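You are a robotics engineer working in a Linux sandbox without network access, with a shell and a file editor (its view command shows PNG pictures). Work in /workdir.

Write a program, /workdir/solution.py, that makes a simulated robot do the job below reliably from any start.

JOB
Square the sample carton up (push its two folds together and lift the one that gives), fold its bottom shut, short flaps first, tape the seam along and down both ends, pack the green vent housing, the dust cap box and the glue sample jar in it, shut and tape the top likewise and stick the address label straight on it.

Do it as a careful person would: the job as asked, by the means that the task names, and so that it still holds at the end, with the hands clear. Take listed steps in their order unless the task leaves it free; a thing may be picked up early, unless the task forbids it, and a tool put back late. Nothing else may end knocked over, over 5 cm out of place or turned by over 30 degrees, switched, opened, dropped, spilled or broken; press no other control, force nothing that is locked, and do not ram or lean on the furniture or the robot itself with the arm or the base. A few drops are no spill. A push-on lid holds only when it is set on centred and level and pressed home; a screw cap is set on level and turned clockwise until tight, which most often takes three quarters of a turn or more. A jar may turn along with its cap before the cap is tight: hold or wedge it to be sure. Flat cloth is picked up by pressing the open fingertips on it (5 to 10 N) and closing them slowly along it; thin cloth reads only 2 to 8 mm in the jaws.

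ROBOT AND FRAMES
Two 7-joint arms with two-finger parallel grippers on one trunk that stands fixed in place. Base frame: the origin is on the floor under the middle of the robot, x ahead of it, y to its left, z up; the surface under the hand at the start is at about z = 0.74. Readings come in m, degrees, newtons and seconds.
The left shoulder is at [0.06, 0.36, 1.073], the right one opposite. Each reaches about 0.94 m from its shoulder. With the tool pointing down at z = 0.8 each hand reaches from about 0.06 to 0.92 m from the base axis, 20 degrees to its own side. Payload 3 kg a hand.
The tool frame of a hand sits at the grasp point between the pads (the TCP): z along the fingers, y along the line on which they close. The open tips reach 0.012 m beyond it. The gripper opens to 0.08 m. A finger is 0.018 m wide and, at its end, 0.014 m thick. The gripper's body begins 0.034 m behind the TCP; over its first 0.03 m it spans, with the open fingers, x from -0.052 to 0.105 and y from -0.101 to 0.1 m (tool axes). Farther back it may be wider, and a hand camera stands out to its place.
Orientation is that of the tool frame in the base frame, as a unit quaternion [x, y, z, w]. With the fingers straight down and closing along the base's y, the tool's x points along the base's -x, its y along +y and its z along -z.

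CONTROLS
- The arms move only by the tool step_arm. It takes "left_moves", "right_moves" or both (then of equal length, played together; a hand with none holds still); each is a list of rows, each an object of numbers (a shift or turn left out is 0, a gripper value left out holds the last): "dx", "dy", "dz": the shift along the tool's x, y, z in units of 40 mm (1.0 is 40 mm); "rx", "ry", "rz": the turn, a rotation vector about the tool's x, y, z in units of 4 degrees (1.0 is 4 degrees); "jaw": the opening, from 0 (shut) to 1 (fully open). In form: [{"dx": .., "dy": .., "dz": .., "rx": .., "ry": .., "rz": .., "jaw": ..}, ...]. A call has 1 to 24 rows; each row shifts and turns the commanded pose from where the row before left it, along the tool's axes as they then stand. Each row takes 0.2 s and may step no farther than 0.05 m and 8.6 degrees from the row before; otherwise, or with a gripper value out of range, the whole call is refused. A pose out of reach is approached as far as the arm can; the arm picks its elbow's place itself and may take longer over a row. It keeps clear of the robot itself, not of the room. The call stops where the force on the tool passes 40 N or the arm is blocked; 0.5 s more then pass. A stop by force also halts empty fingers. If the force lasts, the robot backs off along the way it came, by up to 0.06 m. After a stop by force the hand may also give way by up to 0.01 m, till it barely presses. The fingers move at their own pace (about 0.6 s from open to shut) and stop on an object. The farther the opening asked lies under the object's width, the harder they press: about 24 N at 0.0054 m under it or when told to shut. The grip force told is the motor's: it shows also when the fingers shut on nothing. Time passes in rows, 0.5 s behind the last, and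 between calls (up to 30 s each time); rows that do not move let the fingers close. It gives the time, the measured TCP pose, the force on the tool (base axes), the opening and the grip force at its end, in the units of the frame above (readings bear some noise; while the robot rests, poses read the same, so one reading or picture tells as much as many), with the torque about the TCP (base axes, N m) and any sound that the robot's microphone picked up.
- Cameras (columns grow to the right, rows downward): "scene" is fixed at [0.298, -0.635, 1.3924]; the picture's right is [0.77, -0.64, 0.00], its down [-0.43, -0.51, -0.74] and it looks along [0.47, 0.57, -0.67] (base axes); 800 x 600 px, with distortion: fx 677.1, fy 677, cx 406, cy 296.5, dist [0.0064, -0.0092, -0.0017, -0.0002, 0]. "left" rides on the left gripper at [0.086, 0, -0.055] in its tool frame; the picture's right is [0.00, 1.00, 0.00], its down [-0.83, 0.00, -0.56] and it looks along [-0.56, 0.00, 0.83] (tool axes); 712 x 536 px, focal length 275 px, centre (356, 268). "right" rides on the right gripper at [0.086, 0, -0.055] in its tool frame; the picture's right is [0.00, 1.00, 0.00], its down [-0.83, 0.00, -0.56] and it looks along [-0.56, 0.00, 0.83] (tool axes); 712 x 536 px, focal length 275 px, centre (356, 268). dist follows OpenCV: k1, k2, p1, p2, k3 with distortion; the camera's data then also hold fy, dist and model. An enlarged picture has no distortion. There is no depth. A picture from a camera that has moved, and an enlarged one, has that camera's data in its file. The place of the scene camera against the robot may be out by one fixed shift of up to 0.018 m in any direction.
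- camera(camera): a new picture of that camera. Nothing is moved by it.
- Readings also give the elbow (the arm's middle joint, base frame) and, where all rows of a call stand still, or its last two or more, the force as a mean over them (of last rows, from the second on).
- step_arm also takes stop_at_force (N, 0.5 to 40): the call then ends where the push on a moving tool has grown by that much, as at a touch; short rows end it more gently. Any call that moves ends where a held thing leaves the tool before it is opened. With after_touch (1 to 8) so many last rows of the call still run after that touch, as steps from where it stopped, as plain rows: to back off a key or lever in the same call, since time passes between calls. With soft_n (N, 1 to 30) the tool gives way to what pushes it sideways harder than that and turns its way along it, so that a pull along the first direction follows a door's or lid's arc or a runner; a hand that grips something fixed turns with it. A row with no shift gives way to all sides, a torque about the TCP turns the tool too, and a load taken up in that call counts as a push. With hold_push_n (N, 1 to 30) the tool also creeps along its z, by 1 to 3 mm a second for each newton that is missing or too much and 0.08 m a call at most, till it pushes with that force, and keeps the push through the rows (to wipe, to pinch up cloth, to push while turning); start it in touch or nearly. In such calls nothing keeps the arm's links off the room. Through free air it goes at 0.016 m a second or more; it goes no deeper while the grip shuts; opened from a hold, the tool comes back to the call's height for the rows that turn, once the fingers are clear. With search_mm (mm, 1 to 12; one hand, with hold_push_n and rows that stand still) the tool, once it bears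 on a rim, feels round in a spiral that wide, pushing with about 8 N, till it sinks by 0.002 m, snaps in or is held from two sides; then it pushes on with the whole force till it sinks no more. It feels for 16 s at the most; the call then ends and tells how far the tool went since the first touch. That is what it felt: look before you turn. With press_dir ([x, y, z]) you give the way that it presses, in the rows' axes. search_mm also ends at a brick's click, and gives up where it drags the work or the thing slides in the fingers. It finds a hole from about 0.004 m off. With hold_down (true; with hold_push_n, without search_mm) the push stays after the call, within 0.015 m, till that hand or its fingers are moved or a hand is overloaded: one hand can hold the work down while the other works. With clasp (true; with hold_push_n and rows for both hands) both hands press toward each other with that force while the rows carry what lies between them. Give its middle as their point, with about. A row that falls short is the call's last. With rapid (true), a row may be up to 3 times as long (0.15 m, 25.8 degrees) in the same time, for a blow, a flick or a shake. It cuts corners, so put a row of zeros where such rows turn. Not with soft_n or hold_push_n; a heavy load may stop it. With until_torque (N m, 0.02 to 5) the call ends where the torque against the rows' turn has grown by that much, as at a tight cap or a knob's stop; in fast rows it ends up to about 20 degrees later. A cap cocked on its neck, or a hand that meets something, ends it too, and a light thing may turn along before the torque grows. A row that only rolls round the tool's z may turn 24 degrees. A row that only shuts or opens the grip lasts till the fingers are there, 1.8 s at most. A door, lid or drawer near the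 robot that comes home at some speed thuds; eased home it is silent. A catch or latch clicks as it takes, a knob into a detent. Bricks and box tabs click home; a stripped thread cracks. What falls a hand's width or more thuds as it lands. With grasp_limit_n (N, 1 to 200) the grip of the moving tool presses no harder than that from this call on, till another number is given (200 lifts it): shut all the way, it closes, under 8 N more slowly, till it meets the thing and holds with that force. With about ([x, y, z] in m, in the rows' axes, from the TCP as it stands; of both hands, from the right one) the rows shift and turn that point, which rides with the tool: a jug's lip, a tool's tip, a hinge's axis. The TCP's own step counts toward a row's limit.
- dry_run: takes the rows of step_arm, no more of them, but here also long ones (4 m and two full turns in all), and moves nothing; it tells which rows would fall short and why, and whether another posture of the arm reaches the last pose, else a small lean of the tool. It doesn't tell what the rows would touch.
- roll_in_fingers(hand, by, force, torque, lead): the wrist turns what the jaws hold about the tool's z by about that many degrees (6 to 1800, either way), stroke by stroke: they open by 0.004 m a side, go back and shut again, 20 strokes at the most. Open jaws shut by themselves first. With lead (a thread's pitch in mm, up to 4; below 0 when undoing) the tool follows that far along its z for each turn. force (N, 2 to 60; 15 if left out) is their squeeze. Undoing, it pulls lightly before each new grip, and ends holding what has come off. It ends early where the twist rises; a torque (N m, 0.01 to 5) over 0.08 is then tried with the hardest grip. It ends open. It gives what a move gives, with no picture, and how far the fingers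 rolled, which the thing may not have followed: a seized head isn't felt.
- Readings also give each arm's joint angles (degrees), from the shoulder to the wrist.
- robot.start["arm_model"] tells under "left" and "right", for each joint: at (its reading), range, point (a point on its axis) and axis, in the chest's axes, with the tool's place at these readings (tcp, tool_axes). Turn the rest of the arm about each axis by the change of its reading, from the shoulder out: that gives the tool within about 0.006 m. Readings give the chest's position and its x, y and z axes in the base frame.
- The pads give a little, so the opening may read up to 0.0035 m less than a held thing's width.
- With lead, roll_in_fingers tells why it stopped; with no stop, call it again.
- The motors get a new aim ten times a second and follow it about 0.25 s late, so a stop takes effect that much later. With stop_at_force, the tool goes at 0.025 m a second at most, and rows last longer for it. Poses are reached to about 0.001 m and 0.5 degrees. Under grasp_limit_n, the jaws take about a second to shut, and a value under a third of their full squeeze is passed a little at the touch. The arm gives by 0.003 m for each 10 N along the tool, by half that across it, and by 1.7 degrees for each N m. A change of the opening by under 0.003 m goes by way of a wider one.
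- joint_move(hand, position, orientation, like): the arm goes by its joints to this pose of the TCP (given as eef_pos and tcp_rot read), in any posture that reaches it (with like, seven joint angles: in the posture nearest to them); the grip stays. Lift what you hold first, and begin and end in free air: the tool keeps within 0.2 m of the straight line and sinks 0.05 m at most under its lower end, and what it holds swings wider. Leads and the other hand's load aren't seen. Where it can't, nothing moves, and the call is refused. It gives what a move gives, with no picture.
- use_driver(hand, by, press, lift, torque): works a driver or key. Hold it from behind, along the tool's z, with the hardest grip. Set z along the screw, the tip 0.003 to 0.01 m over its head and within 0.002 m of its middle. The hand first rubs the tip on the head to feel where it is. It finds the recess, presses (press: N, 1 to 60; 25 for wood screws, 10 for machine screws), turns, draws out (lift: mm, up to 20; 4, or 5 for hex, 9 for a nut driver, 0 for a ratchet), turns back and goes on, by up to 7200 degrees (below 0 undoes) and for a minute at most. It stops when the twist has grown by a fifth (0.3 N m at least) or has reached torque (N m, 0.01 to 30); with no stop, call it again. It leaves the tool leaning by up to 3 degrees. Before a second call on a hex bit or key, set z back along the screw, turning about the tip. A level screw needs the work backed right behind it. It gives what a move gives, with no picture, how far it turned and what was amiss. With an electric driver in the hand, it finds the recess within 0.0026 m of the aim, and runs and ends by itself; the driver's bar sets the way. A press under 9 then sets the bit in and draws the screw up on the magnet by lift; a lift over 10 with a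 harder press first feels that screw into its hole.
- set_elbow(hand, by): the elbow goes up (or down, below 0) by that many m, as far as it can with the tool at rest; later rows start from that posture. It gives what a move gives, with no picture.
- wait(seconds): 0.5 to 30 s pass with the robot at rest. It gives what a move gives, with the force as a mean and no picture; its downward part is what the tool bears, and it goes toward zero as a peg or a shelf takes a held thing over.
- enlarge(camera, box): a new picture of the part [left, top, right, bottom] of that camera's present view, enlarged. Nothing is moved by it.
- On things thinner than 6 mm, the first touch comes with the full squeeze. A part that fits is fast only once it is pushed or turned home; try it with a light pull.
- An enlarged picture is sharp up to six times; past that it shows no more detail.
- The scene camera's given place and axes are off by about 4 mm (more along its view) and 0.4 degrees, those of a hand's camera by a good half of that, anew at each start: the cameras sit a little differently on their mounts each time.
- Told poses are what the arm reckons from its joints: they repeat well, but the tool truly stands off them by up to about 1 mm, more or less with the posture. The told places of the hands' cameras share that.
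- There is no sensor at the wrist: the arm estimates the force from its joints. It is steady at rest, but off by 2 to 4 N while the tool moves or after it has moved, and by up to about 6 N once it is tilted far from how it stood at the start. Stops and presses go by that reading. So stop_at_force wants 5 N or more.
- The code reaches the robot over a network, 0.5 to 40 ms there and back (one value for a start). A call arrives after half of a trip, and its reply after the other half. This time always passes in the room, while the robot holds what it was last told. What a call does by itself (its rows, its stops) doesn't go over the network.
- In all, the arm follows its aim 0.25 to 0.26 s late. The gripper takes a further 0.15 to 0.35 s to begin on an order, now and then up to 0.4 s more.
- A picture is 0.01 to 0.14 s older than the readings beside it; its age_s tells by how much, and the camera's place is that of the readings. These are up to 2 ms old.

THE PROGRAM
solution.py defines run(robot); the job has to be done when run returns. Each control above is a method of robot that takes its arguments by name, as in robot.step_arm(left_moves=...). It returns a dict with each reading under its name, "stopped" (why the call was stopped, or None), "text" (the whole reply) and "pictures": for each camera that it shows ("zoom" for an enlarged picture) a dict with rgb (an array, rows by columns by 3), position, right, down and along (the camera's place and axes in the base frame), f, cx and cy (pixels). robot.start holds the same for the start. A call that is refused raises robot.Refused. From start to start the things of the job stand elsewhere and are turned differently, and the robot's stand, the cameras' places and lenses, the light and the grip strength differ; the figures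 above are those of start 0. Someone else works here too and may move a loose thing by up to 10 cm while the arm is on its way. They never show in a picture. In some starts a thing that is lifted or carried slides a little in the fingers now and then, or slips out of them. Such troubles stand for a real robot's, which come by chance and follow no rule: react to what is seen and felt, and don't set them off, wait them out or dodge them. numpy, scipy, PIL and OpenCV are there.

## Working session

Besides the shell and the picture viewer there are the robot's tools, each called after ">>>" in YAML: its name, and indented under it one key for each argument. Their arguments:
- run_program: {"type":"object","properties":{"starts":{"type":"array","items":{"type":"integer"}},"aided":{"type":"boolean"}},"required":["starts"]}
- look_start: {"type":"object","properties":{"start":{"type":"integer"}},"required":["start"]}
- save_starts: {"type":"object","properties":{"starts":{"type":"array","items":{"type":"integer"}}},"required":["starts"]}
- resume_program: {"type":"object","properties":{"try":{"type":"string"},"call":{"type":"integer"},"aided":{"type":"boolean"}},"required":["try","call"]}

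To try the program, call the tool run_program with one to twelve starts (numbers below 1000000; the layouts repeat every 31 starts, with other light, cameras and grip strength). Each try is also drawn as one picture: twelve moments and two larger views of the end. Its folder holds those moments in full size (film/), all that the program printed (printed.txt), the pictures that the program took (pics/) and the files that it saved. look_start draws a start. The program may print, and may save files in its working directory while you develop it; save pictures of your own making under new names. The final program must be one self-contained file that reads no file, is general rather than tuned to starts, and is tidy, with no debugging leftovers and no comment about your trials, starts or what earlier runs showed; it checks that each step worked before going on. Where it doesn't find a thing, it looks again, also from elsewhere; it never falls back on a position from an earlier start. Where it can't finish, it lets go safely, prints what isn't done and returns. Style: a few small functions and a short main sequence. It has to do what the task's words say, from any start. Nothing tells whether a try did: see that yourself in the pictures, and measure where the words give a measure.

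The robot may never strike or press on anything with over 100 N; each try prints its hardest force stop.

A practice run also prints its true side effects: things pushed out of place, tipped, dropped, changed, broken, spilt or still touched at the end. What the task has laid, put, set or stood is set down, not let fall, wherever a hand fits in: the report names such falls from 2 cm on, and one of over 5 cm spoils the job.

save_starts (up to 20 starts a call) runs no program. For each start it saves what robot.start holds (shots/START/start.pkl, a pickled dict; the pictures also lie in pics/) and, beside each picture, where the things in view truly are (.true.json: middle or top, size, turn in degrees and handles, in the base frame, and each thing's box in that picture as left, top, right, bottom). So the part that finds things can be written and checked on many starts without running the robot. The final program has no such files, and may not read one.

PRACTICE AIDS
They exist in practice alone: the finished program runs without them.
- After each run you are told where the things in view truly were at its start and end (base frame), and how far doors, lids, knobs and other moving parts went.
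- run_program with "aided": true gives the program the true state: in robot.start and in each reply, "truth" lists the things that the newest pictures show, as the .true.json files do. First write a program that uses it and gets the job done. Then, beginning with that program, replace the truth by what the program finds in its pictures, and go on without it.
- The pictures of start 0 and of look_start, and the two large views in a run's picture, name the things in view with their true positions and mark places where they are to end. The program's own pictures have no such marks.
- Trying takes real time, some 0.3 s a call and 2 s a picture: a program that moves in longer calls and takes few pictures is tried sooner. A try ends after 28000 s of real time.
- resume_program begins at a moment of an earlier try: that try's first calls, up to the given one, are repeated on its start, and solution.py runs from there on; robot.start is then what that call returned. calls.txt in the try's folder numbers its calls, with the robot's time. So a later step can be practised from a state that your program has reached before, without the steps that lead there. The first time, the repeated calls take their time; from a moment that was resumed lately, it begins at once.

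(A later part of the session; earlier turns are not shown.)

```bash
cd /workdir && sed -n 1,272p src/c_job.py
```

```text
# Handling the goods

HAND_OUTLINE = np.vstack([
    lattice((-0.009, 0.04, TIP), (0.009, 0.054, TIP)), lattice((-0.009, -0.054, TIP), (0.009, -0.04, TIP)),
    lattice((-0.01, 0.064, -0.025), (0.01, 0.064, -0.025)), lattice((-0.01, -0.064, -0.025), (0.01, -0.064, -0.025)),
    lattice((-0.021, -0.102, -0.06), (0.021, 0.102, -0.034), 0.026),
    lattice((-0.052, -0.015, -0.078), (-0.052, 0.015, -0.042), 0.018),
    lattice((0.072, -0.017, -0.043), (0.107, 0.017, -0.043), 0.018), lattice((-0.04, -0.04, -0.15), (0.04, 0.04, -0.11), 0.04)])
PACK_TILT = 30
ANY_TILT = (0, -12, -24, 15, 30)
PACKED = {HOUSING: (-0.01, 0.03, 0.04, 24), BOX: (-0.009, -0.006, 0.037, 2), JAR: (-0.049, 0.002, 0.041, 5)}
OPEN_CARTON = [(WORK, (0.28, 0.25, 0.15))]
STANDING = {(HOUSING, ON_SIDE): (0.03, 0.05), (BOX, ON_END): (0.036, 0.09), (GUN, ON_SIDE): (0.048, 0.108)}
BENCH_FRONT, BENCH_BACK = 0.545, (at(1.17, 0, TABLE), (0.4, 2.0, 0.3))


def obstacles(bench, without=()):
    boxes = [(bench[name], size) for name, size in GOODS.items() if name in bench and name not in without]
    return boxes + OPEN_CARTON * (CARTON in bench) + [
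        (bench[LABEL] @ at(0.026), (0.118, 0.12, FEEDER_HEIGHT)), (bench[LABEL], (0.114, 0.076, FEEDER_HEIGHT)),
        (bench[GUN], (0.108, 0.108, 0.055)), (bench[GUN] @ at(-0.036, -0.03), (0.31, 0.045, 0.048)),
        (bench[NEIGHBOUR] @ at(y=0.295), (0.6, 0.4, 0.04))]


def grasp(name, spin, tilt):
    return rz(spin) @ at(z=GRIP_HEIGHT[name]) @ ry(tilt) @ DOWN


def margin(hand, pose, boxes):
    """The lesser of the room and the reach that the open hand has to spare at a pose."""
    spare = min(hand.reach_to_spare(pose), (150 - abs(hand.winding(pose))) / 1000, 0.02)
    return spare if spare < 0 else min(spare, clearance(transform(pose, HAND_OUTLINE), boxes))


def best_grasp(hands, bench, name, tilts):
    """The margin, the hand and the pose (relative to the good) of the best grasp."""
    boxes, options = obstacles(bench, [name]), []
    for hand, spin, tilt in product(hands, range(0, 360, 15 if is_round(bench, name) else 90 if name == JAR else 180), tilts):
        hold = grasp(name, spin, tilt)
        room = margin(hand, bench[name] @ hold, boxes)
        effort = abs(tilt) / 4000 + abs(hand.winding(bench[name] @ hold)) / 50000 - 0.012 * hand.side
        options.append((min(room, 10 * room - 0.045) - effort, room, hand, hold))
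    return max(options, key=lambda option: option[0])[1:]


def footprint(pose, name):
    length, width, _ = GOODS[name]
    return transform(pose, lattice((-length / 2, -width / 2, 0), (length / 2, width / 2, 0), 0.028))


def support(bench, outline):
    """How far a good is from tipping over an edge of the wooden top."""
    return min(outline[:, 0].min() - BENCH_FRONT, bench[NEIGHBOUR][1, 3] - 0.018 - outline[:, 1].mean())


def room_at(bench, name, pose):
    outline = footprint(pose, name)
    return min(clearance(outline, obstacles(bench, [name])), 3 * support(bench, outline))


def free_spot(arms, bench, name, hand, hold, border):
    """A place with room round it, left of the border if the hand reaches so far, from which the good can be packed."""
    earlier = [other for other in list(GOODS)[:list(GOODS).index(name)] if other in bench]
    boxes, boxes_later, options = obstacles(bench, [name]), obstacles(bench, [name, *earlier]) + OPEN_CARTON, []
    keep_free = [transform(bench[other] @ best_grasp([arms.left], bench, other, [PACK_TILT])[2], HAND_OUTLINE) for other in earlier]
    for x, y, spin in product(sweep(0.58, 0.82, 0.024), sweep(0.0, min(0.384, bench[NEIGHBOUR][1, 3] - 0.028), 0.024), range(0, 360, 30)):
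        spot = at(x, y, TABLE) @ rz(spin)
        outline = footprint(spot, name)
        room = min(clearance(outline, boxes) * 0.7, 2 * support(bench, outline), margin(hand, spot @ hold, boxes))
        if room > 0:
            packing = min([max(margin(arms.left, spot @ grasp(name, way, PACK_TILT), boxes_later) for way in (0, 180))]
                          + [clearance(points, [(spot, GOODS[name])]) for points in keep_free])
            room = min(room, max(packing, 0.004), np.interp(outline[:, 1].min() - border, [-0.2, 0, 0.008], [0, 0.002, 0.016]))
        effort = np.linalg.norm(spot[:2, 3] - (0.6, 0.3)) / 100 + abs(hand.winding(spot @ hold)) / 1e5
        options.append((min(room, 10 * room - 0.04) - effort, spot))
    return max(options, key=lambda option: option[0])[1]


def approach(bench, name, hand, hold, rises=(0.085, 0.03)):
    """Comes down over a thing, looking at each rise; tells whether it has stayed where it was."""
    places = [bench[name]]
    for rise, height in zip(rises, (ABOVE_ALL, TABLE)):
        hand.travel(hand.within_reach(at(z=rise) @ bench[name] @ hold), height, jaw=OPEN)
        here = hand.aim
        places.append(find(bench, name, hand))
        if not (near(*places[-2:], 0.012, 6) and near(here, hand.aim, 0.001, 1)):
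            return False
    bench[name] = places[1]
    return True


def poke(hands, ways, boxes):
    """Takes shut fingertips over the start of the way that they can follow best; gives the hand and its poses."""
    def ease(hand, pose):
        room = min(margin(hand, pose, boxes), clearance(hand.forearm(pose), boxes) / 4 - 0.02)
        return min(room, 3 * room) - pose[2, 2] / 20 - abs(hand.winding(pose)) / 20000

    turns = [rz(spin) @ ry(tilt) @ DOWN @ at(z=-TIP) for tilt, spin in product((-25, -12, 0, 12, 25, 35, 45), range(0, 360, 15))]
    options = [(hand, [at(*point) @ tips for point in way], rank) for hand, tips, (rank, way) in product(hands, turns, enumerate(ways))]
    hand, poses, _ = max(options, key=lambda option: min(ease(option[0], pose) for pose in option[1]) - 0.008 * option[2])
    hand.arms.other(hand).park()
    hand.travel(hand.within_reach(at(z=0.05) @ poses[0]), jaw=0, hold=3)
    return hand, poses


def slide(hands, ways, boxes, once_pressed=lambda: None):
    """Presses the shut fingertips on a thing's top and draws it along the table."""
    hand, poses = poke(hands, ways, boxes)
    hand.move(at(z=-0.006) @ poses[0], step=0.003, stop_at_force=6)
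    pressed = at(z=(hand.pose() - poses[0])[2, 3] - 0.0035)
    once_pressed()
    hand.move(*(pressed @ pose for pose in poses), at(z=0.01) @ pressed @ poses[-1], step=0.007)
    hand.move(hand.within_reach(at(z=0.07) @ hand.aim), jaw=OPEN, hold=2)


def slide_free(arms, bench, name):
    """Draws a hemmed-in good into the open."""
    shift = max((at(0.05 * cos(way), 0.05 * sin(way)) for way in range(60, 301, 15)), key=lambda s: room_at(bench, name, s @ bench[name]))
    top = transform(bench[name], (0, 0, GOODS[name][2]))
    slide(arms.hands, [[top, transform(shift, top)]], obstacles(bench, [name]))
    bench[name] = shift @ bench[name]
    arms.right.park()
    find(bench, name, arms.left)


def topple(hands, pose, thickness, height, boxes):
    """Tips a thing that stands on its edge over toward its -y; the fingertips follow its upper edge."""
    arc = [transform(pose @ at(y=0.013 - thickness / 2) @ rx(angle), (0, thickness, height - 0.012)) for angle in sweep(0, 50, 10)]
    hand, poses = poke(hands, [[arc[0] + 0.016 * pose[:3, 1], *arc]], boxes)
    hand.move(*poses, step=0.006)
    hand.rise()


def recover(arms, bench, name):
    """Finds a good that has been lost, and tips it over if it stands on its edge."""
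    for _ in range(4):
        arms.right.park()
        if not find_fallen(bench, name, arms.left) or CARTON in bench and is_inside(bench[name]):
            return require(CARTON in bench and find_inside(bench, name, arms.left), f"the {name} is not to be seen")
        size = STANDING.get((name, bench[name, LIE]))
        if not size:
            return
        pose = max((bench[name] @ rz(spin) for spin in (0, 180)), key=lambda p: room_at(bench, name, p @ at(y=-0.05)))
        topple(arms.hands, pose, *size, obstacles(bench, [name]))
    raise Failed(f"the {name} does not tip over")


def pick_up(arms, bench, name, hands, tilts):
    """Takes hold of a good; gives the hand and its pose relative to the good."""
    for _ in range(6):
        room, hand, hold = best_grasp(hands, bench, name, tilts)
        require(room > 0, f"no room to grasp the {name}")
        arms.other(hand).park()
        if approach(bench, name, hand, hold) and hand.lower_to(bench[name] @ hold):
            if 0.03 < hand.grip(GENTLE_GRIP) < 0.056:
                return hand, hold
            hand.open()
    raise Failed(f"could not grasp the {name}")


def require_held(hand, name):
    require(hand.holds(), f"the {name} is not in the fingers")


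def set_aside(arms, bench, name, border):
    for _ in range(3):
        if best_grasp(arms.hands, bench, name, ANY_TILT)[0] < 0.004:
            slide_free(arms, bench, name)
    hand, hold = pick_up(arms, bench, name, arms.hands, ANY_TILT)
    spot = free_spot(arms, bench, name, hand, hold, border)
    hand.travel(at(z=0.025) @ spot @ hold, TABLE + GRIP_HEIGHT[name] + 0.095, step=0.025)
    require_held(hand, name)
    hand.move(spot @ hold, step=0.004, stop_at_force=8)
    hand.open()
    hand.move(at(z=0.085) @ hand.aim)
    bench[name] = spot
    find(bench, name, hand)


def clear_work_area(arms, bench):
    """Moves the goods that lie where the carton and the hands will be."""
    for _ in range(9):
        border = max(0.06, squaring_place(bench)[1, 3] + 0.27)
        in_the_way = [name for name in GOODS if footprint(bench[name], name)[:, 1].min() < border - 0.005]
        if not in_the_way:
            return
        name = max(in_the_way, key=lambda n: min(best_grasp(arms.hands, bench, n, (0, -12))[0], 0.01) + bench[n][1, 3] / 100)
        attempt(set_aside, arms, bench, name, border, mend=lambda: recover(arms, bench, name))
    raise Failed("the goods are still in the way")


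def inside(x, y, z, lean=0):
    """A grasp point in the open carton: the tilt lifts the camera over one wall, the lean lets the hand near an end."""
    return WORK @ at(x, y, z) @ rx(lean) @ ry(PACK_TILT) @ DOWN


def make_room(hand):
    """Lowers the shut fingers beside the housing and opens them, which slides it toward the carton's end."""
    hand.move(inside(-0.018, -0.011, 0.085), jaw=0, hold=3)
    require(not hand.move(inside(-0.018, -0.011, 0.027), step=0.005, stop_at_force=6), "there is no room beside the housing")
    for width in sweep(0.016, OPEN, 0.016):
        require(hand.open(width) > width - 0.004, "the housing does not slide")


def set_down_inside(hand, bench, name):
    x, y, z, lean = PACKED[name]
    hand.move(inside(x, y, z + 0.04, lean), step=0.02)
    require_held(hand, name)
    hand.move(inside(x, y, z, lean), step=0.004, stop_at_force=8)
    hand.open(0.066)
    bench[name] = WORK @ at(x, y, hand.aim[2, 3] - TABLE - GRIP_HEIGHT[name] + 0.002)
    hand.move(inside(x, y, 0.085, lean), step=0.015)


def carry_in(arms, bench, name):
    for other in [name, *GOODS, name]:
        if other in bench and best_grasp([arms.left], bench, name, [PACK_TILT])[0] < 0.004:
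            attempt(set_aside, arms, bench, other, 0.08, mend=lambda: recover(arms, bench, other))
    hand, _ = pick_up(arms, bench, name, [arms.left], [PACK_TILT])
    hand.travel(inside(0.2, 0, 0.21), TABLE + 0.21, step=0.03)
    hand.move(inside(-0.009, 0, 0.21, 2), inside(-0.009, 0, 0.12, 2), step=0.03)
    set_down_inside(hand, bench, name)


def fingers_fit(bench, name):
    """Tells whether a good lies in the carton so that the fingers can get round it."""
    place = relative(WORK, bench[name])
    return -0.024 < place[1, 3] < 0.046 and (name == JAR or abs(wrap(heading(place), 180)) < 25)


def move_inside(hand, bench, name, by_end=False):
    """Grasps a good where it lies in the carton and sets it down again; held by its end, it gets farther across."""
    middle, y, z = relative(WORK, bench[name])[:3, 3]
    half = GOODS[name][0] / 2 - 0.012
    x = np.clip(np.clip(middle - half * by_end, -0.05, -0.009), middle - half, middle + half)
    y, lean = np.clip(y, -0.012, 0.03), np.interp(y, [-0.006, 0.012, 0.03], [3, 8, 24])
    hand.travel(inside(x, y, 0.085 + 0.03 * (name == JAR), lean), TABLE, jaw=0.074, hold=2)
    hand.lower_to(inside(x, y, z + GRIP_HEIGHT[name], lean))
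    require(hand.grip(GENTLE_GRIP) > 0.025, f"could not grasp the {name} in the carton")
    hand.move(at(z=0.01) @ hand.aim, step=0.005)
    set_down_inside(hand, bench, name)
    bench[name] = bench[name] @ at(middle - x)


def put_in(arms, bench, name):
    hand = arms.left
    if not is_inside(bench[name]):
        carry_in(arms, bench, name)
    elif fingers_fit(bench, name):
        move_inside(hand, bench, name)
    else:
        return print(f"The {name} stays where it fell in the carton.")
    if name == HOUSING:
        make_room(hand)
    if name == BOX:
        move_inside(hand, bench, name, by_end=True)
    hand.move(inside(-0.02, 0, 0.11, 2), inside(-0.02, 0, 0.24), step=0.025)
    require(find_inside(bench, name, hand), f"the {name} is not in the carton")


def pack(arms, bench):
    attempt(flare, arms, bench)
    for name in GOODS:
        attempt(put_in, arms, bench, name, mend=lambda: recover(arms, bench, name))
        del bench[name]
    attempt(bring_to_work, arms, bench, RIM_UPRIGHT, FLARED)


# Squaring the carton up; the flat carton's pose lies under its lowest wall, with +y toward that wall's fold

AGAINST_STOP = at(0, 0.007)
```

```bash
cd /workdir && sed -n 388,420p src/c_job.py; echo ...; sed -n 452,875p src/c_job.py
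```

```text
# Folding; the standing carton's +y runs along the seam toward the left hand, and rim is its short creases' height


def bring_to_work(arms, bench, rim, flap=UPRIGHT):
    """Carries the open carton to the work place by its two short flaps."""
    def pinch(side, carton, rise):
        return carton @ at(0, side * (HALF_LENGTH + 0.0015), rim + rise) @ rx(-side * 8) @ at(z=0.062) @ DOWN @ rz(90 + 90 * side)

    for _ in range(3):
        start = find_carton(arms, bench, rim, flap)
        arms.travel(pinch, (start, 0.05), jaw=0.06)
        arms.both(pinch, (start, 0), step=0.02)
        arms.both(pinch, (start, 0), jaw=0, grasp_limit_n=FULL_GRIP)
        held = all(hand.read("opening") > 0.001 for hand in arms.hands)
        if held:
            arms.both(pinch, *((blend(start, WORK, part), 0.005) for part in sweep(0, 1, 0.06)), (WORK, 0), hold=2)
            held = all(hand.read("opening") > 0.001 for hand in arms.hands)
        bench[CARTON] = WORK if held else start
        arms.play({hand: [hand.aim] for hand in arms.hands}, jaw=0.04)
        arms.play({hand: [at(z=0.05) @ hand.aim] for hand in arms.hands})
        if held:
            return
    raise Failed("could not carry the carton by its flaps")


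def on_flap(side, crease, half, angle, radius, tilt, pad=False):
    """The inner fingertip on a flap that is bent inward by an angle, the hand leaning outward."""
    y = half - radius * sin(angle) + 0.003 * cos(angle) * (not pad)
    z = radius * cos(angle) + 0.003 * sin(angle) * (not pad)
    finger = OPEN / 2 + np.interp(angle + tilt, [80, 110], [0.014, 0]) * (not pad)
    return crease @ at(0, side * y, z) @ rx(-side * tilt) @ DOWN @ at(0, side * finger, -TIP)

...

def fold_shut(arms, bench, rim):
    attempt(fold_short_flaps, arms, bench[CARTON], rim)
    fold_long_flaps(arms, bench[CARTON], rim)


def flare(arms, bench):
    """Bends the long top flaps outward to let a hand in."""
    def pull(side, angle, rise=0.0):
        crease = bench[CARTON] @ at(z=RIM_UPRIGHT + LONG_CREASE + rise) @ rz(-90)
        return on_flap(side, crease, HALF_WIDTH, angle, 0.06, np.interp(angle, [-60, 0], [0, 12]), pad=True)

    arms.travel(pull, (12, 0.05), TABLE + 0.23, jaw=OPEN)
    arms.both(pull, *zip(sweep(12, -88, 6)), step=0.02)
    arms.wait(7)
    arms.both(pull, *zip(sweep(-80, -20, 10)), (-20, 0.06))
    if not near(find_carton(arms, bench, RIM_UPRIGHT, FLARED), WORK, 0.008, 3):
        bring_to_work(arms, bench, RIM_UPRIGHT, FLARED)


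def on_long_wall(side, carton, z, half, tilt, roll=0):
    edge = 0.009 * np.clip((90 - tilt) / 10, -1, 1)
    return carton @ at(0, 0.018, z) @ rz(-90) @ ry(roll) @ at(0, side * half, edge) @ abreast(side, tilt, edge)


def shift_carton(arms, bench, rim, goal):
    """Clasps the folded carton by its long walls and stands it elsewhere."""
    start, z = find_carton(arms, bench, rim, AJAR, SHUT), rim - 0.03
    arms.travel(on_long_wall, (start, z + 0.11, 0.15, 20), jaw=0.06)
    arms.both(on_long_wall, (start, z + 0.04, 0.12, 65), (start, z, 0.1, 70))
    arms.both(on_long_wall, (start, z, 0.077, 70), (start, z + 0.008, 0.077, 70), (goal, z + 0.008, 0.077, 70),
              (goal, z, 0.077, 70), (goal, z, 0.1, 70), step=0.006)
    arms.both(on_long_wall, (goal, z + 0.04, 0.12, 65), (goal, z + 0.11, 0.15, 20))
    bench[CARTON] = goal
    for hand in arms.hands:
        hand.park()


def turn_over(arms, bench):
    """Clasps the carton by its long walls and rolls it end over end onto its taped bottom."""
    carton = find_carton(arms, bench, RIM_INVERTED, SHUT)

    def clasp(side, *station):
        return on_long_wall(side, carton, *station)

    arms.travel(clasp, (0.26, 0.15, 20), jaw=0.06)
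    arms.both(clasp, (0.19, 0.12, 70), (0.108, 0.1, 75))
    arms.both(clasp, (0.108, 0.077, 75), step=0.005, hold=1)
    require((arms.left.lag() - arms.right.lag()) @ carton[:3, 0] > 0.004, "the carton is not between the hands")
    arms.both(clasp, *((0.2, 0.077, 90, roll) for roll in sweep(0, 180, 6)), (0.12, 0.077, 118, 180), (0.09, 0.077, 118, 180), step=0.02)
    arms.both(clasp, (0.075, 0.077, 118, 180), step=0.005, hold=1)
    arms.both(clasp, (0.08, 0.1, 118, 180), step=0.008)
    arms.both(clasp, (0.24, 0.11, 110, 180), *((0.24, 0.12, 90, roll) for roll in sweep(180, 0, 45)), (0.26, 0.14, 20))
    bench[CARTON] = carton @ at(0, 0.036)
    arms.right.park()
    attempt(bring_to_work, arms, bench, RIM_UPRIGHT)


# Taping

GUN_HOME = "place of the tape gun"
GUN_SPOT = at(0.66, -0.56, TABLE) @ rz(-10)
ASIDE = at(0.63, -0.05, TABLE) @ rz(90)
GUN_CORNERS = transform(np.linalg.inv(GUN_GRIP), lattice((-0.19, -0.075, 0), (0.125, 0.054, 0.057), 1))
OVER_SEAM, BY_EDGE = at(0, 0.065), at(0.066, 0.04) @ rz(-90)
CREEP = 0.0004  # how far the gun sinks in the fingers for each degree that it is twisted in them


class Roller:
    """The roller of the gun in the right hand; its places are y (along the seam) and z from the middle of the lid."""

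    def __init__(self, hand, lid):
        self.hand, self.lid, self.length = hand, lid, 0.1805

    def pose(self, y, z, lean=0, twist=0, x=0.0):
        """The hand's pose when the gun leans forward and is twisted in the fingers, which give like a spring."""
        grip = self.lid @ at(x, y, z) @ rx(-lean) @ at(-0.002, -0.0325, self.length)
        return grip @ ry(90) @ rz(180) @ ry(-GUN_LEAN) @ rz(twist)

    def go(self, *stations, step=0.006):
        """Moves the roller; tells whether tape was heard coming off the roll."""
        self.hand.arms.heard = ""
        self.hand.move(*(self.pose(*station) for station in stations), step=step, hold=2)
        require_held(self.hand, GUN)
        return "rip" in self.hand.arms.heard

    def stick(self, *stations):
        """Tries one station after the other until tape is heard to take; gives the last one tried."""
        return next((station for station in stations if self.go(station, step=0.003)), stations[-1])

    def way_in(self):
        """The hand's way, low over the table, from the lying gun to the gun upright beside the carton."""
        upright = self.pose(-0.11, -0.03, x=-0.18)
        way = [blend(at(0.72, -0.52, TABLE) @ GUN_GRIP, upright, part) for part in sweep(0, 1, 0.06)]
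        return [at(z=TABLE + 0.05 - transform(pose, GUN_CORNERS)[:, 2].min()) @ pose for pose in way] + [upright]

    def withdraw(self):
        y, z = self.felt()
        if y > 0.1:
            self.hand.move(self.pose(0.165, max(z, -0.02), 25), self.pose(0.16, 0.04, 5),
                           self.pose(0.04, 0.04, x=-0.06), self.pose(0, 0.04, x=-0.18))
        else:
            self.hand.move(at(z=0.04 - z) @ self.hand.aim, self.pose(y, 0.04, x=-0.18), step=0.02)

    def felt(self):
        """Where the roller really is."""
        return relative(self.lid, self.hand.pose() @ relative(self.pose(0, 0), self.lid))[1:3, 3]


def handy_place(hand, gun):
    """Where the gun has to lie for the hand to reach its grip."""
    return hand.within_reach(at(z=0.01) @ gun @ GUN_GRIP) @ np.linalg.inv(at(z=0.01) @ GUN_GRIP)


def slide_gun(hand, start, end):
    """Shifts the gun along the table by the end of its handle."""
    hold = at(-0.059) @ GUN_GRIP
    if not near(start, end, 0.008, 1):
        hand.move(at(z=0.05) @ start @ hold, start @ hold, jaw=0.055, step=0.02, hold=2)
        hand.grip()
        hand.move(end @ hold, step=0.008, hold=1)
        hand.open(0.055)
        hand.move(at(z=0.1) @ hand.aim)


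def turn_gun(hand, gun, upturned):
    """Lifts the gun by its handle's end, so lightly held that it dangles, and lays it down with the roll on top."""
    def laying(spin, slope):
        handle_end = transform(GUN_SPOT @ at(0.16, -0.0265) @ ry(slope), (-0.285, 0, 0.031))
        return at(*handle_end) @ rz(heading(GUN_SPOT)) @ ry(-0.6 * slope) @ rz(spin) @ DOWN

    def lifting(spin):
        return gun @ at(-0.168, 0.0265 if upturned else -0.0265, 0.029) @ rz(spin + 180 * upturned) @ DOWN

    spin = min((0, 180), key=lambda s: max(abs(hand.winding(lifting(s))), abs(hand.winding(laying(s, 0)))))
    hand.travel(at(z=0.05) @ lifting(spin), TABLE + 0.24, jaw=0.06)
    require(hand.lower_to(lifting(spin)), "the gun's handle is not where it was seen")
    hand.move(hand.aim, jaw=0, hold=8, grasp_limit_n=10)
    try:
        hand.move(at(*(0.13 + 0.06 * gun[0, 0]) * gun[:2, 0], 0.31) @ hand.aim, step=0.012, hold=3)
    finally:
        hand.grip()
    hand.travel(at(z=0.04) @ laying(spin, 60), TABLE + 0.31, step=0.02)
    require_held(hand, GUN)
    hand.move(*(laying(spin, slope) for slope in sweep(60, 0, 3)), step=0.015, hold=2)
    hand.open(0.06)


def draw_gun_out(arms, tops, shift, lid, boxes):
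    """Draws the gun by one of its tops away from the carton, which the other hand holds."""
    ways = [[*np.linspace(top, top + (0, 0.7 * shift[1], 0), 4), top + shift] for top in tops]
    slide([arms.right], ways, boxes, lambda: hold_shut(arms.left, lid @ BY_EDGE))
    arms.left.park()


def lay_gun_ready(arms, bench, rim):
    """Finds the fallen gun and lays it in the open with its roll on top."""
    hand, home = arms.right, bench.get(GUN_HOME, bench[GUN])
    for _ in range(10):
        require(find_fallen(bench, GUN, hand), "the tape gun is not to be seen")
        gun, lie = bench[GUN], bench[GUN, LIE]
        if not lie and (near(gun, home, 0.05, 20) or near(gun, GUN_SPOT, 0.1, 85)):
            return
        if rim == RIM_INVERTED and gun[0, 3] > 0.8 and gun[1, 3] > -0.45 and not near(bench[CARTON], ASIDE, 0.04, 15):
            shift_carton(arms, bench, rim, ASIDE)
        lid, boxes = bench[CARTON] @ at(z=rim + LID), [(bench[CARTON], (0.17, 0.25, rim + 0.04)), BENCH_BACK]
        shift = np.maximum(GUN_SPOT[:3, 3] - transform(gun, (-0.04, 0, 0)), (-0.22, -1, 0))
        if lie == ON_SIDE and shift[1] < -0.05 and abs(gun[1, 1]) > 0.75:
            draw_gun_out(arms, transform(gun, [(0, 0, 0.108)]), shift[1] * np.sign(gun[1, 1]) * gun[:3, 1], lid, boxes)
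        elif lie == ON_SIDE:
            pose = min((gun, gun @ rz(180)), key=lambda p: np.linalg.norm(transform(p, (0, -0.08, 0)) - (0.74, -0.54, TABLE)))
            topple([hand], pose, *STANDING[GUN, lie], boxes)
        elif np.linalg.norm(shift) > 0.04:
            roll, grip = transform(gun, [(-0.015, 0, 0.058), (-0.11, 0.0265 if lie else -0.0265, 0.038)])
            draw_gun_out(arms, [roll, gun[:3, 3] + (-0.032, 0, 0.056), grip], shift, lid, boxes)
        else:
            turn_gun(hand, gun, lie == UPTURNED)
    raise Failed("could not lay the tape gun ready")


def fetch_gun(arms, bench, rim):
    find_lid(arms, bench, rim)
    arms.left.park()
    lay_gun_ready(arms, bench, rim)
    if not near(bench[CARTON], WORK, 0.03, 8):
        shift_carton(arms, bench, rim, WORK)
    take_gun(arms.right, bench)


def take_gun(hand, bench):
    for _ in range(5):
        if not approach(bench, GUN, hand, GUN_GRIP, (0.16, 0.05)):
            continue
        gun = bench[GUN]
        bench.setdefault(GUN_HOME, gun)
        if not near(gun, handy_place(hand, gun), 0.008, 1):
            bench[GUN] = handy_place(hand, gun)
            slide_gun(hand, gun, bench[GUN])
            continue
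        hand.move(at(z=0.035) @ gun @ GUN_GRIP, jaw=0.055, hold=1)
        if hand.lower_to(gun @ GUN_GRIP) and abs(hand.grip() - 0.022) < 0.005:
            hand.move(at(z=0.05) @ hand.aim, step=0.02)
            return
        hand.open(0.055)
    raise Failed("could not grasp the tape gun")


def put_gun_back(arms, bench, roller):
    hand = arms.right
    require_held(hand, GUN)
    gun = handy_place(hand, bench[GUN_HOME])
    if hand.aim[2, 2] > -0.9:
        roller.withdraw()
        require_held(hand, GUN)
        hand.move(*roller.way_in()[::-1])
    hand.move(at(z=0.05) @ gun @ GUN_GRIP)
    require_held(hand, GUN)
    hand.move(at(z=0.012) @ gun @ GUN_GRIP, step=0.02)
    hand.move(at(z=-0.001) @ gun @ GUN_GRIP, step=0.004, hold=2)
    hand.open(0.055)
    hand.move(at(z=0.1) @ hand.aim)
    bench[GUN] = bench.pop(GUN_HOME)
    slide_gun(hand, gun, bench[GUN])


def hold_down(hand, place):
    """Presses both fingertips on the long flaps and makes sure that these lie shut."""
    pose = place @ abreast(1, 30, -0.008)
    hand.move(at(z=0.045) @ pose)
    hand.move(at(z=-0.012) @ pose, step=0.007, hold=2)
    require(abs(hand.pose()[2, 3] - pose[2, 3]) < 0.006, "the long flaps do not lie shut")


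def hold_shut(hand, place):
    hand.travel(place @ at(z=0.085) @ abreast(1, 30, -0.008), place[2, 3] + 0.1, jaw=OPEN)
    hold_down(hand, place)


def straighten_gun(roller):
    """Nudges the gun against the long wall, as it droops in the fingers, and takes it before the far end."""
    hand = roller.hand
    hand.move(*roller.way_in())
    require_held(hand, GUN)
    hand.settle()
    hand.move(roller.pose(-0.1, -0.03, x=-0.15), roller.pose(-0.1, -0.03, x=-0.112), step=0.006, hold=2)
    hand.move(roller.pose(-0.1, -0.03, x=-0.125), roller.pose(-0.16, -FAR_TAIL, x=-0.12), roller.pose(-0.155, -FAR_TAIL), step=0.03)


def tape_far_end(roller):
    """Rolls up the far end wall; the hand keeps twisting to press, and a weak grip takes more twist."""
    lean, twist = -12, np.interp(roller.hand.read("gripper_force"), [17, 20, 25, 30], [12, 8, 4, 1])
    laid = roller.go((-0.144, -FAR_TAIL, lean), (-0.131, -FAR_TAIL, lean), step=0.004)
    y = roller.felt()[0] + 0.005
    if not (roller.go(*((y, -FAR_TAIL, lean, part) for part in sweep(0, twist, 2))) or laid):
        twist = roller.stick(*((y, -FAR_TAIL, lean, twist + more) for more in (3, 6)))[3]
    for z in (-0.027, -0.008):
        twist = roller.stick(*((y, z, lean, min(20, twist + more)) for more in (2, 5)))[3]
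    roller.go(*((y, z, lean, part) for part in sweep(twist, 0, 3)))
    roller.length += CREEP * twist


def tape_top(roller, holder):
    roller.go((-0.14, 0, -12), (-0.135, 0.028, -10), (-0.11, 0.028, -8), (-0.11, 0.007, -8))
    roller.length += roller.felt()[1] - 0.0125
    roller.go((-0.11, 0.009, -8), (-0.06, 0.009, -8))
    require(roller.hand.read("opening") < 0.025, "the roller sticks on the top")
    holder.move(at(z=0.055) @ holder.aim, step=0.01)
    hold_down(holder, roller.lid @ BY_EDGE)
    along = ((y, np.interp(y, [-0.06, 0.04, 0.12], [-8, 0, 32])) for y in sweep(-0.06, 0.118, 0.006))
    roller.go(*((y, 0.009 - lean / 30000, lean) for y, lean in along))


def tape_near_end(roller):
    """Rolls down the near end wall, pushing nearly along the handle, and tips the blade onto the tape."""
    steep = np.interp(roller.hand.read("gripper_force"), [17, 26], [92, 74])
    over_edge = ((0.124 + 0.016 * sin(a), 0.012 * cos(a), np.interp(a, [0, 90], [32, steep])) for a in sweep(0, 90, 10))
    roller.go(*over_edge, (0.14, -0.008, steep))
    roller.hand.settle()
    roller.go((0.131, -0.008, steep), step=0.003)
    y = roller.felt()[0] - 0.004
    roller.go((y, -0.008, steep))
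    for z in (-0.027, -NEAR_TAIL):
        roller.stick((y - 0.001, z, steep), (y - 0.003, z - 0.003, steep))
    for lean in (60, 50, 44, 40, 36, 33, 30):
        roller.go(*((y, -NEAR_TAIL, part, np.interp(part, [45, 70], [-4, 0])) for part in sweep(steep, lean)), step=0.015)
        steep, cut = lean, roller.hand.arms.heard.endswith("snap") and lean < 50
        if cut:
            break
    roller.go((y + 0.005, -NEAR_TAIL, lean), (0.165, -NEAR_TAIL, lean))
    require(cut, "the tape is not cut")


def tape_seam(arms, bench, rim):
    left, right = arms.hands
    roller = Roller(right, find_lid(arms, bench, rim))
    right.park()
    hold_shut(left, roller.lid @ OVER_SEAM)
    try:
        take_gun(right, bench)
        straighten_gun(roller)
        tape_far_end(roller)
        tape_top(roller, left)
        tape_near_end(roller)
    finally:
        attempt(put_gun_back, arms, bench, roller, mend=lambda: fetch_gun(arms, bench, rim))
    left.move(at(z=0.05) @ left.aim, step=0.02)
    check_tape(arms, roller.lid)


def tape(arms, bench, rim):
    attempt(tape_seam, arms, bench, rim)


# The label; its pose has +x from the free end toward the feeder

def by_tab(label, peeled, pitch, skew):
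    """The pinch on the label's free end when that is bent up by pitch and a further length is peeled off."""
    return label @ at(peeled - 0.019) @ ry(pitch) @ at(-0.031 - peeled) @ rz(-skew) @ ry(-90) @ rz(-90) @ DOWN


def pinch_skew(hand, label):
    """The least slant of the pinch that keeps the wrist bent and the hand clear of the carton."""
    bend = heading(label) - bearing(label[:3, 3] - hand.shoulder)
    least, most = np.interp(label[1, 3], [0.05, 0.15], [13, 20]), np.interp(label[1, 3], [0, 0.05], [15, 45])
    return np.clip(bend - np.clip(bend, least, most), -24, 43)


def peel_label(arms, bench):
    hand = arms.left
    for _ in range(3):
        hand.travel(viewpoint(transform(bench[LABEL], (0, 0, FEEDER_HEIGHT)), -30, 0.22, 40), jaw=OPEN)
        label = find(bench, LABEL, hand) @ at(z=FEEDER_HEIGHT)
        skew = pinch_skew(hand, label)
        pinch = at(z=0.001) @ by_tab(label, 0, 35, skew)
        around = at(*label[:3, :3] @ (-0.006, 0, -0.011)) @ pinch
        hand.travel(at(*label[:3, :3] @ (-0.028, 0, 0.006)) @ around, TABLE + 0.24, jaw=0.04)
        hand.move(around, pinch, step=0.005)
        hand.open(0.008)
        hand.grip()
        hand.move(by_tab(label, 0, 50, skew), by_tab(label, 0.12, 50, skew), step=0.006)
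        if not label_on_feeder(hand, label):
            return skew
        hand.open()
    raise Failed("could not peel the label off")


def stick_label(arms, bench):
    carton = find_carton(arms, bench, RIM_UPRIGHT, SHUT)
    label = carton @ at(0.036, 0.024, RIM_UPRIGHT + LID) @ rz(-90)
    left, right = arms.hands

    def dab(x, y, z):
        return label @ at(x, y, z + 0.007) @ rz(-30) @ ry(34) @ rz(-150) @ DOWN @ at(z=-TIP)

    right.park()
    skew = peel_label(arms, bench)
    left.travel(by_tab(label @ at(0.034, 0, 0.09), 0, 45, skew), TABLE + 0.26)
    left.move(by_tab(label @ at(0.034, 0, 0.065), 0, 45, skew), by_tab(label @ at(0.016, 0, 0.038), 0, 45, skew),
              by_tab(label @ at(z=0.002), 0, 57 + skew / 10, skew), step=0.005)
    right.travel(at(0, -0.08, 0.04) @ dab(0.046, -0.014, 0.012), TABLE + 0.2, jaw=0)
    right.move(dab(0.046, -0.014, 0.012), step=0.02)
    right.move(dab(0.046, -0.014, -0.006), step=0.004, hold=3)
    left.open(0.02)
    free = at(*label[:3, :3] @ (-0.006, 0, 0.01)) @ left.aim
    left.move(free, at(*label[:3, :3] @ (-0.045, 0, 0)) @ free, step=0.003)
    left.move(at(*label[:3, :3] @ (-0.08, 0.1, 0.1)) @ free)
    left.park()
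    for x, y in ((0, -0.018), (-0.038, -0.018), (-0.038, 0.018), (0, 0.018), (0.038, 0.018)):
        right.move(at(z=0.018) @ right.aim, dab(x, y, 0.012), dab(x, y, -0.006), step=0.006, hold=3)
    right.move(at(z=0.03) @ right.aim, step=0.01)
    check_label(right, label)


# The job

def let_go(arms):
    """Sets down whatever a hand still holds, opens the fingers and lifts them clear."""
    for hand in arms.hands:
        with suppress(Failed, arms.robot.Refused):
            if hand.holds():
                hand.move(at(z=TABLE + 0.02 - hand.aim[2, 3]) @ hand.aim, step=0.005, stop_at_force=8)
        with suppress(Failed, arms.robot.Refused):
            hand.open(min(OPEN, hand.read("opening") + 0.02))
        with suppress(Failed, arms.robot.Refused):
            hand.rise()
    for hand in arms.hands:
        with suppress(Failed, arms.robot.Refused):
            hand.park()


def attempt(step, arms, *arguments, mend=None):
    """Does a step, and again if it fails; mend, if given, first puts right what the failure has left."""
    for again in range(4):
        try:
            if again and mend:
                mend()
            return step(arms, *arguments)
        except Failed as trouble:
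            print(f"Trouble: {trouble}.")
            let_go(arms)
    raise Failed(f"{step.__name__.replace('_', ' ')} does not work")


STEPS = [("find the things", survey),
         ("clear the work area", clear_work_area),
         ("square the carton up", square_up),
         ("fold the bottom", fold_shut, RIM_INVERTED),
         ("tape the bottom", tape, RIM_INVERTED),
         ("turn the carton over", turn_over),
         ("pack the goods", pack),
         ("fold the top", fold_shut, RIM_UPRIGHT),
         ("tape the top", tape, RIM_UPRIGHT),
         ("stick the label on", stick_label)]


def run(robot):
    arms, bench = Arms(robot), {}
    for done, (_, step, *arguments) in enumerate(STEPS):
        try:
            step(arms, bench, *arguments)
        except (Failed, robot.Refused) as trouble:
            print(f"Stopped: {trouble}. Not done: {', '.join(name for name, *_ in STEPS[done:])}.")
            break
    let_go(arms)
```

```bash
cd /workdir && cat src/a_base.py
```

```text
"""Sets the sample carton up, packs it, tapes it and labels it.

Poses are 4x4 matrices in the base frame; lengths are in metres and angles in degrees.
A thing's pose lies on the table under its middle.
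"""
from contextlib import suppress
from itertools import product

import cv2
import numpy as np
from scipy import ndimage
from scipy.spatial.transform import Rotation


# Geometry

def sin(angle):
    return np.sin(np.radians(angle))


def cos(angle):
    return np.cos(np.radians(angle))


def wrap(angle, period=360):
    return (angle + period / 2) % period - period / 2


def at(x=0.0, y=0.0, z=0.0):
    pose = np.eye(4)
    pose[:3, 3] = x, y, z
    return pose


def turn(vector):
    pose = np.eye(4)
    pose[:3, :3] = cv2.Rodrigues(np.radians(vector))[0]
    return pose


def rx(angle):
    return turn([angle, 0, 0])


def ry(angle):
    return turn([0, angle, 0])


def rz(angle):
    return turn([0, 0, angle])


def relative(origin, pose):
    return np.linalg.inv(origin) @ pose


def transform(pose, points):
    return np.asarray(points) @ pose[:3, :3].T + pose[:3, 3]


def bearing(vector):
    return np.degrees(np.arctan2(vector[1], vector[0]))


def heading(pose):
    """The turn of a pose about the vertical, whatever its tilt."""
    return bearing([pose[0, 0] + pose[1, 1], pose[1, 0] - pose[0, 1]])


def difference(start, end):
    """The shift and the rotation vector from one pose to another, in the axes of the first."""
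    step = relative(start, end)
    return step[:3, 3], Rotation.from_matrix(step[:3, :3]).as_rotvec(degrees=True)


def near(one, other, distance, angle):
    shift, spin = difference(one, other)
    return np.linalg.norm(shift) <= distance and np.linalg.norm(spin) <= angle


def blend(start, end, part):
    shift, spin = difference(start, end)
    return start @ at(*shift * part) @ turn(spin * part)


def sweep(first, last, step=5):
    return np.linspace(first, last, int(np.ceil(abs(last - first) / step)) + 1)


def lattice(low, high, step=0.012):
    return np.array(list(product(*(sweep(a, b, step) for a, b in zip(low, high)))))


def clearance(points, boxes):
    """The least distance from the points to boxes given as (pose, size); below zero inside one."""
    least = 1.0
    for pose, size in boxes:
        beyond = abs(transform(np.linalg.inv(pose), points)) - np.multiply(size, (0.5, 0.5, 1))
        least = min(least, (np.linalg.norm(np.maximum(beyond, 0), axis=1) + np.minimum(beyond.max(1), 0)).min())
    return least


# The robot, the bench and the things of the job

TABLE = 0.74
DOWN = ry(180)
TIP = 0.012
OPEN = 0.08
GENTLE_GRIP, FULL_GRIP = 24, 200
CAMERA = (0.086, 0.0, -0.055)
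ABOVE_ALL = TABLE + 0.30
AT_EASE = [-15, -8, -6, 130, -1, 58, -66]

HALF_LENGTH, HALF_WIDTH, FLAP = 0.12, 0.08, 0.08
RIM_INVERTED, RIM_UPRIGHT = 0.178, 0.099
LONG_CREASE, LID = 0.004, 0.006
UPRIGHT, FLARED, AJAR, SHUT = 0, -51, 54, 90
TAPE, FAR_TAIL, NEAR_TAIL = 0.048, 0.045, 0.042
WORK = at(0.645, -0.16, TABLE) @ rz(70)

HOUSING, BOX, JAR = "vent housing", "dust cap box", "glue jar"
FLAT, CARTON, GUN, LABEL, NEIGHBOUR = "flat carton", "carton", "tape gun", "label", "next workplace"
GOODS = {HOUSING: (0.11, 0.054, 0.03), BOX: (0.09, 0.05, 0.036), JAR: (0.047, 0.047, 0.045)}
GRIP_HEIGHT = {HOUSING: 0.026, BOX: 0.033, JAR: 0.036}
GUN_LEAN = 11
GUN_GRIP = at(-0.076, -0.025, 0.031) @ ry(-GUN_LEAN) @ DOWN
FEEDER_HEIGHT = 0.075


class Failed(Exception):
    """A step did not have the result that it should have."""


class OutOfReach(Failed):
    """An arm did not get to a pose."""


def require(condition, complaint):
    if not condition:
        raise Failed(complaint)


# Moving

class Hand:
    """One arm; side is 1 for the left and -1 for the right."""

    def __init__(self, arms, name, side):
        self.arms, self.name, self.side = arms, name, side
        self.shoulder = np.array([0.06, 0.36 * side, 1.073])
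        self.aim, self.camera, self.gain = self.pose(), CAMERA, 1.0

    def read(self, what):
        return self.arms.reply[f"{self.name}_{what}"]

    def pose(self):
        return at(*self.read("eef_pos")) @ turn(Rotation.from_quat(self.read("tcp_rot")).as_rotvec(degrees=True))

    def lag(self):
        """How far something holds the hand off its aim."""
        return self.pose()[:3, 3] - self.aim[:3, 3]

    def winding(self, pose):
        """How far the wrist is turned from the middle of its range at this pose."""
        return wrap(heading(pose @ DOWN) - bearing(pose[:3, 3] - self.shoulder) + 45 * self.side)

    def wrist(self, pose):
        """Where the forearm ends when the hand is at this pose."""
        return transform(pose @ rz(bearing(transform(np.linalg.inv(pose), self.shoulder))), (0.088, 0, -0.207))

    def forearm(self, pose):
        """Points along the forearm, were it as low as when the arm is stretched."""
        wrist = self.wrist(pose)
        return np.linspace(wrist, (wrist + self.shoulder) / 2 + (0, 0, 0.1), 5)

    def reach_to_spare(self, pose):
        return 0.712 - np.linalg.norm(self.wrist(pose) - self.shoulder)

    def within_reach(self, pose):
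        """The pose, drawn toward the shoulder if the arm would be stretched there."""
        while self.reach_to_spare(pose) < 0.01:
            pose = at(*(self.shoulder - pose[:3, 3])[:2] / 150) @ pose
        return pose

    def route(self, goal, height):
        """Up, across and down, with the wrist turning the way that its range allows."""
        start, end = (at(z=max(0, height - pose[2, 3])) @ pose for pose in (self.aim, goal))
        first, last = self.winding(start), self.winding(end)
        middle = blend(start, end, 0.5)
        if abs(last - first) > 120:
            middle = at(*middle[:3, 3]) @ rz(heading(start @ DOWN) + (last - first) / 2) @ DOWN
        return [*map(self.within_reach, (start, middle, end)), goal]

    def move(self, *poses, **options):
        return self.arms.play({self: poses}, **options)

    def travel(self, goal, height=ABOVE_ALL, **options):
        self.move(*self.route(goal, height), **options)
        self.settle()

    def lower_to(self, pose):
        """Comes straight down to a pose; tells whether it got there without a touch."""
        above = at(z=(self.aim - pose)[2, 3] * 0.8) @ pose
        return not self.move(above, pose, step=0.005, hold=1, stop_at_force=10) or near(self.aim, pose, 0.004, 3)

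    def settle(self):
        """In free air: counts the next move from where the hand really is."""
        self.aim = self.pose()

    def open(self, width=OPEN):
        self.move(self.aim, jaw=width)
        return self.read("opening")

    def grip(self, force=FULL_GRIP):
        self.move(self.aim, jaw=0, hold=3, grasp_limit_n=force)
        return self.read("opening")

    def holds(self):
        return self.read("gripper_force") > 8 and 0.012 < self.read("opening") < 0.06

    def rise(self):
        for _ in range(12):
            with suppress(OutOfReach):
                return self.move(self.route(self.aim, ABOVE_ALL)[0], step=0.025)

    def park(self):
        """Takes the hand out of the way and the arm back into an easy posture."""
        place = at(0.52, 0.54 * self.side - 0.02, 1.06) @ rz(-45 * self.side) @ DOWN
        try:
            self.travel(place)
        except OutOfReach:
            self.rise()
        if not near(self.aim, place, 0.02, 10) or abs(np.subtract(self.read("joint angles"), AT_EASE)).max() > 12:
            self.arms.reply = self.arms.robot.joint_move(hand=self.name, position=place[:3, 3].tolist(), like=AT_EASE,
                                                         orientation=Rotation.from_matrix(place[:3, :3]).as_quat().tolist())
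            self.settle()

    def rows(self, poses, jaw):
        rows = []
        for pose in poses:
            shift, spin = difference(self.aim, pose)
            row = dict(zip(("dx", "dy", "dz", "rx", "ry", "rz"), np.r_[shift / 0.04, spin / 4].round(6).tolist()))
            rows.append(row if jaw is None else {**row, "jaw": min(1.0, float(jaw) / OPEN)})
            self.aim = pose
        return rows

    def look(self):
        return View(self.arms.robot.camera(camera=self.name)["pictures"][self.name], self)


class Arms:
    """Both arms, with the robot's latest reply and the sounds that it has heard."""

    def __init__(self, robot):
        self.robot, self.reply, self.heard = robot, robot.start, ""
        self.hands = self.left, self.right = Hand(self, "left", 1), Hand(self, "right", -1)

    def other(self, hand):
        return self.right if hand is self.left else self.left

    def play(self, paths, jaw=None, step=0.045, hold=0, **options):
        """Takes the hands through their poses together; tells whether a touch ended the move."""
        current, track = [hand.aim for hand in paths], []
        for goals in zip(*paths.values()):
            gaps = [difference(a, b) for a, b in zip(current, goals)]
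            count = int(max(max(np.linalg.norm(s) / step, np.linalg.norm(r) / 8) for s, r in gaps) + 0.999)
            track += [[blend(a, b, (i + 1) / count) for a, b in zip(current, goals)] for i in range(count)]
            current = goals
        track += [current] * max(hold, not track)
        for i in range(0, len(track), 24):
            moves = {f"{hand.name}_moves": hand.rows(poses, jaw) for hand, poses in zip(paths, zip(*track[i:i + 24]))}
            self.reply = self.robot.step_arm(**moves, **options)
            text, stopped = self.reply["text"], self.reply["stopped"]
            self.heard += "".join(line for line in text.splitlines() if line.startswith("heard"))
            if stopped or "out of reach" in text:
                for hand in paths:
                    hand.settle()
                if not stopped:
                    raise OutOfReach("a pose is out of reach")
                require("as was asked" in stopped, stopped)
                return True
        return False

    def both(self, pose_of, *stations, **options):
        """Moves both hands through pose_of(side, *station) for each station."""
        return self.play({hand: [pose_of(hand.side, *s) for s in stations] for hand in self.hands}, **options)

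    def travel(self, pose_of, station, height=ABOVE_ALL, **options):
        """Takes both hands to a station; they keep apart while they turn."""
        left, right = (hand.route(pose_of(hand.side, *station), height) for hand in self.hands)

        def apart(route, other):
            gaps = [a[:2, 3] - b[:2, 3] for a, b in zip(route[:3], other)]
            wide = [at(*gap * max(0, 0.155 / np.linalg.norm(gap) - 0.5)) @ pose for gap, pose in zip(gaps, route)]
            return route[:1] + wide + route[2:]

        self.play({self.left: apart(left, right), self.right: apart(right, left)}, **options)
        for hand in self.hands:
            hand.settle()

    def wait(self, seconds):
        self.reply = self.robot.wait(seconds=seconds)


def abreast(side, tilt, edge=0.009):
    """Both fingertips side by side along x, one of their edges at the origin; the hand leans toward side * y."""
    return rx(-side * tilt) @ rz(-side * 90) @ DOWN @ at(edge, 0, -TIP)


def viewpoint(target, towards, distance, slant=20):
    """The hand pose whose camera sees the target from a distance, slant degrees off the vertical."""
    return at(*target) @ rz(towards) @ ry(-slant) @ at(z=distance) @ ry(20) @ DOWN @ at(*np.negative(CAMERA))
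```

```bash
cd /workdir && ls runs | grep ^088; D=runs/088_start207 Q='s/zzz//' ./lg 300 325 | cut -c1-220
```

```text
088_start207
088_start211
088_start213
088_start215
088_start219
088_start222
088_start225
088_start226
#300 614s travel R[731,-425,1014] e-1,0,-2 F1,-1,-1 q(-2,27,-3,88,-2,69,-34) | c[614,-231,871 -19 90] w88 b90,90,90,90 t?,-0,1,? g[1045,-239,824 120 54]
#302 618s travel R[845,-271,1010] e1,0,1 F1,0,-1 q(8,51,5,53,-25,75,-92) | c[614,-231,871 -19 90] w88 b90,90,90,90 t?,-0,1,? g[1045,-239,824 120 54]
#304 620s travel R[771,-201,1008] e-1,0,-1 F1,0,-1 q(16,48,2,54,-17,90,-50) | c[614,-231,871 -19 90] w88 b90,90,90,90 t?,-0,1,1
   FALLEN tape gun True on its side at 991,-222,740,46 true 1045,-239,824,120 tilt 54
#306 625s travel L[591,-39,1196] e2,0,0 F-1,0,1 q(14,11,23,92,4,64,-29) R[590,-268,1197] e1,-1,1 F0,0,0 q(2,-10,3,113,15,69,-65) | c[614,-231,871 -19 90] w88 b90,90,90,90 t0,?,1,1
   see carton 0.40 off 0,0,0.2
   see carton 0.52 off 0,0,0.1
#309 629s travel L[678,5,1015] e-1,-1,0 F-1,1,0 o59.8 q(6,33,25,85,7,62,-86) R[572,-300,1015] e0,0,0 F1,0,-2 o59.8 q(3,-4,0,135,27,45,-87) | c[614,-231,871 -19 90] w88 b90,90,90,90 t0,?,1,1
#310 632s shift_carton L[662,-40,892] e0,-1,0 F-2,2,1 o59.8 q(-11,60,44,85,41,57,-120) R[587,-255,893] e0,0,0 F0,-1,-2 o59.8 q(-2,20,-3,133,93,66,-151) | c[614,-231,871 -19 90] w88 b90,90,90,90 t0,?,1,1
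#312 639s shift_carton L[612,63,893] e0,-1,0 F1,1,0 o59.8 q(-34,47,55,117,62,38,-136) R[611,-164,893] e-1,0,1 F0,-1,-3 o59.8 q(2,29,1,118,80,71,-145) | c[629,-131,871 1 90] w88 b90,90,90,90 t0,?,0,1
#313 641s shift_carton L[612,114,1015] e0,1,0 F0,1,2 o59.8 q(-17,13,39,117,14,47,-78) R[612,-212,1016] e0,1,1 F0,-1,-3 o59.8 q(15,6,-4,121,26,53,-96) | c[629,-131,871 1 90] w88 b90,90,90,90 t0,?,0,1
#314 644s travel L[520,519,1061] e0,-1,1 F0,2,-2 o59.8 q(-40,-10,21,131,4,59,-67) | c[629,-131,871 1 90] w88 b90,90,90,90 t0,-0,0,?
   JOINT_MOVE 315 left -16,-10,-3,131,0,58,-64
#316 648s travel R[520,-560,1061] e0,0,1 F1,2,-1 o59.8 q(-5,-7,-18,128,-3,59,-66) | c[629,-131,871 1 90] w? b?,?,?,? t?,?,?,?
   JOINT_MOVE 317 right -11,-7,-12,128,-2,59,-67
#318 651s travel L[519,521,1059] e-1,1,-1 F1,1,1 o59.8 q(-16,-10,-3,131,0,58,-64) | c[629,-131,871 1 90] w? b?,?,?,? t?,?,?,?
#320 657s travel R[944,-185,894] e-1,0,0 F0,1,0 o0.0 q(4,70,11,50,-44,20,-140) | c[629,-131,871 1 90] w88 b?,90,90,90 t?,-0,0,? g[1045,-239,824 120 54]
   ! 321 topple right hand out of reach, approached as far as the arm can: row 14 (row 14: the arm is stretched; short by 0.005 m and 0.0 degrees)
#321 660s topple R[958,-200,847] e0,0,0 F1,0,0 o0.0 q(11,86,-2,27,-16,23,-157) | c[641,-117,871 6 90] w88 b?,90,90,90 t?,-0,-1,? g[1045,-239,824 120 54]
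   TROUBLE a pose is out of reach
#322 662s open L[519,520,1060] e0,-1,0 F-1,1,1 q(-16,-10,-3,131,0,58,-64) | c[641,-117,871 6 90] w88 b?,90,90,90 t?,-0,-1,? g[1045,-239,824 120 54]
#323 662s rise L[519,520,1060] e0,-1,0 F-1,1,1 q(-16,-10,-3,131,0,58,-64) | c[641,-117,871 6 90] w88 b?,90,90,90 t?,-0,-1,? g[1045,-239,824 120 54]
#324 663s open R[958,-200,846] e0,0,-1 F1,0,0 o20.1 q(11,86,-2,27,-16,23,-157) | c[641,-117,871 6 90] w88 b?,90,90,90 t?,-0,-1,? g[1045,-239,824 120 54]
#325 666s rise R[952,-201,1038] e0,-1,-2 F1,0,-1 o20.1 q(11,57,0,52,-15,27,-159) | c[641,-116,871 6 90] w88 b?,90,90,90 t?,-0,-1,? g[1045,-239,824 120 54]
```

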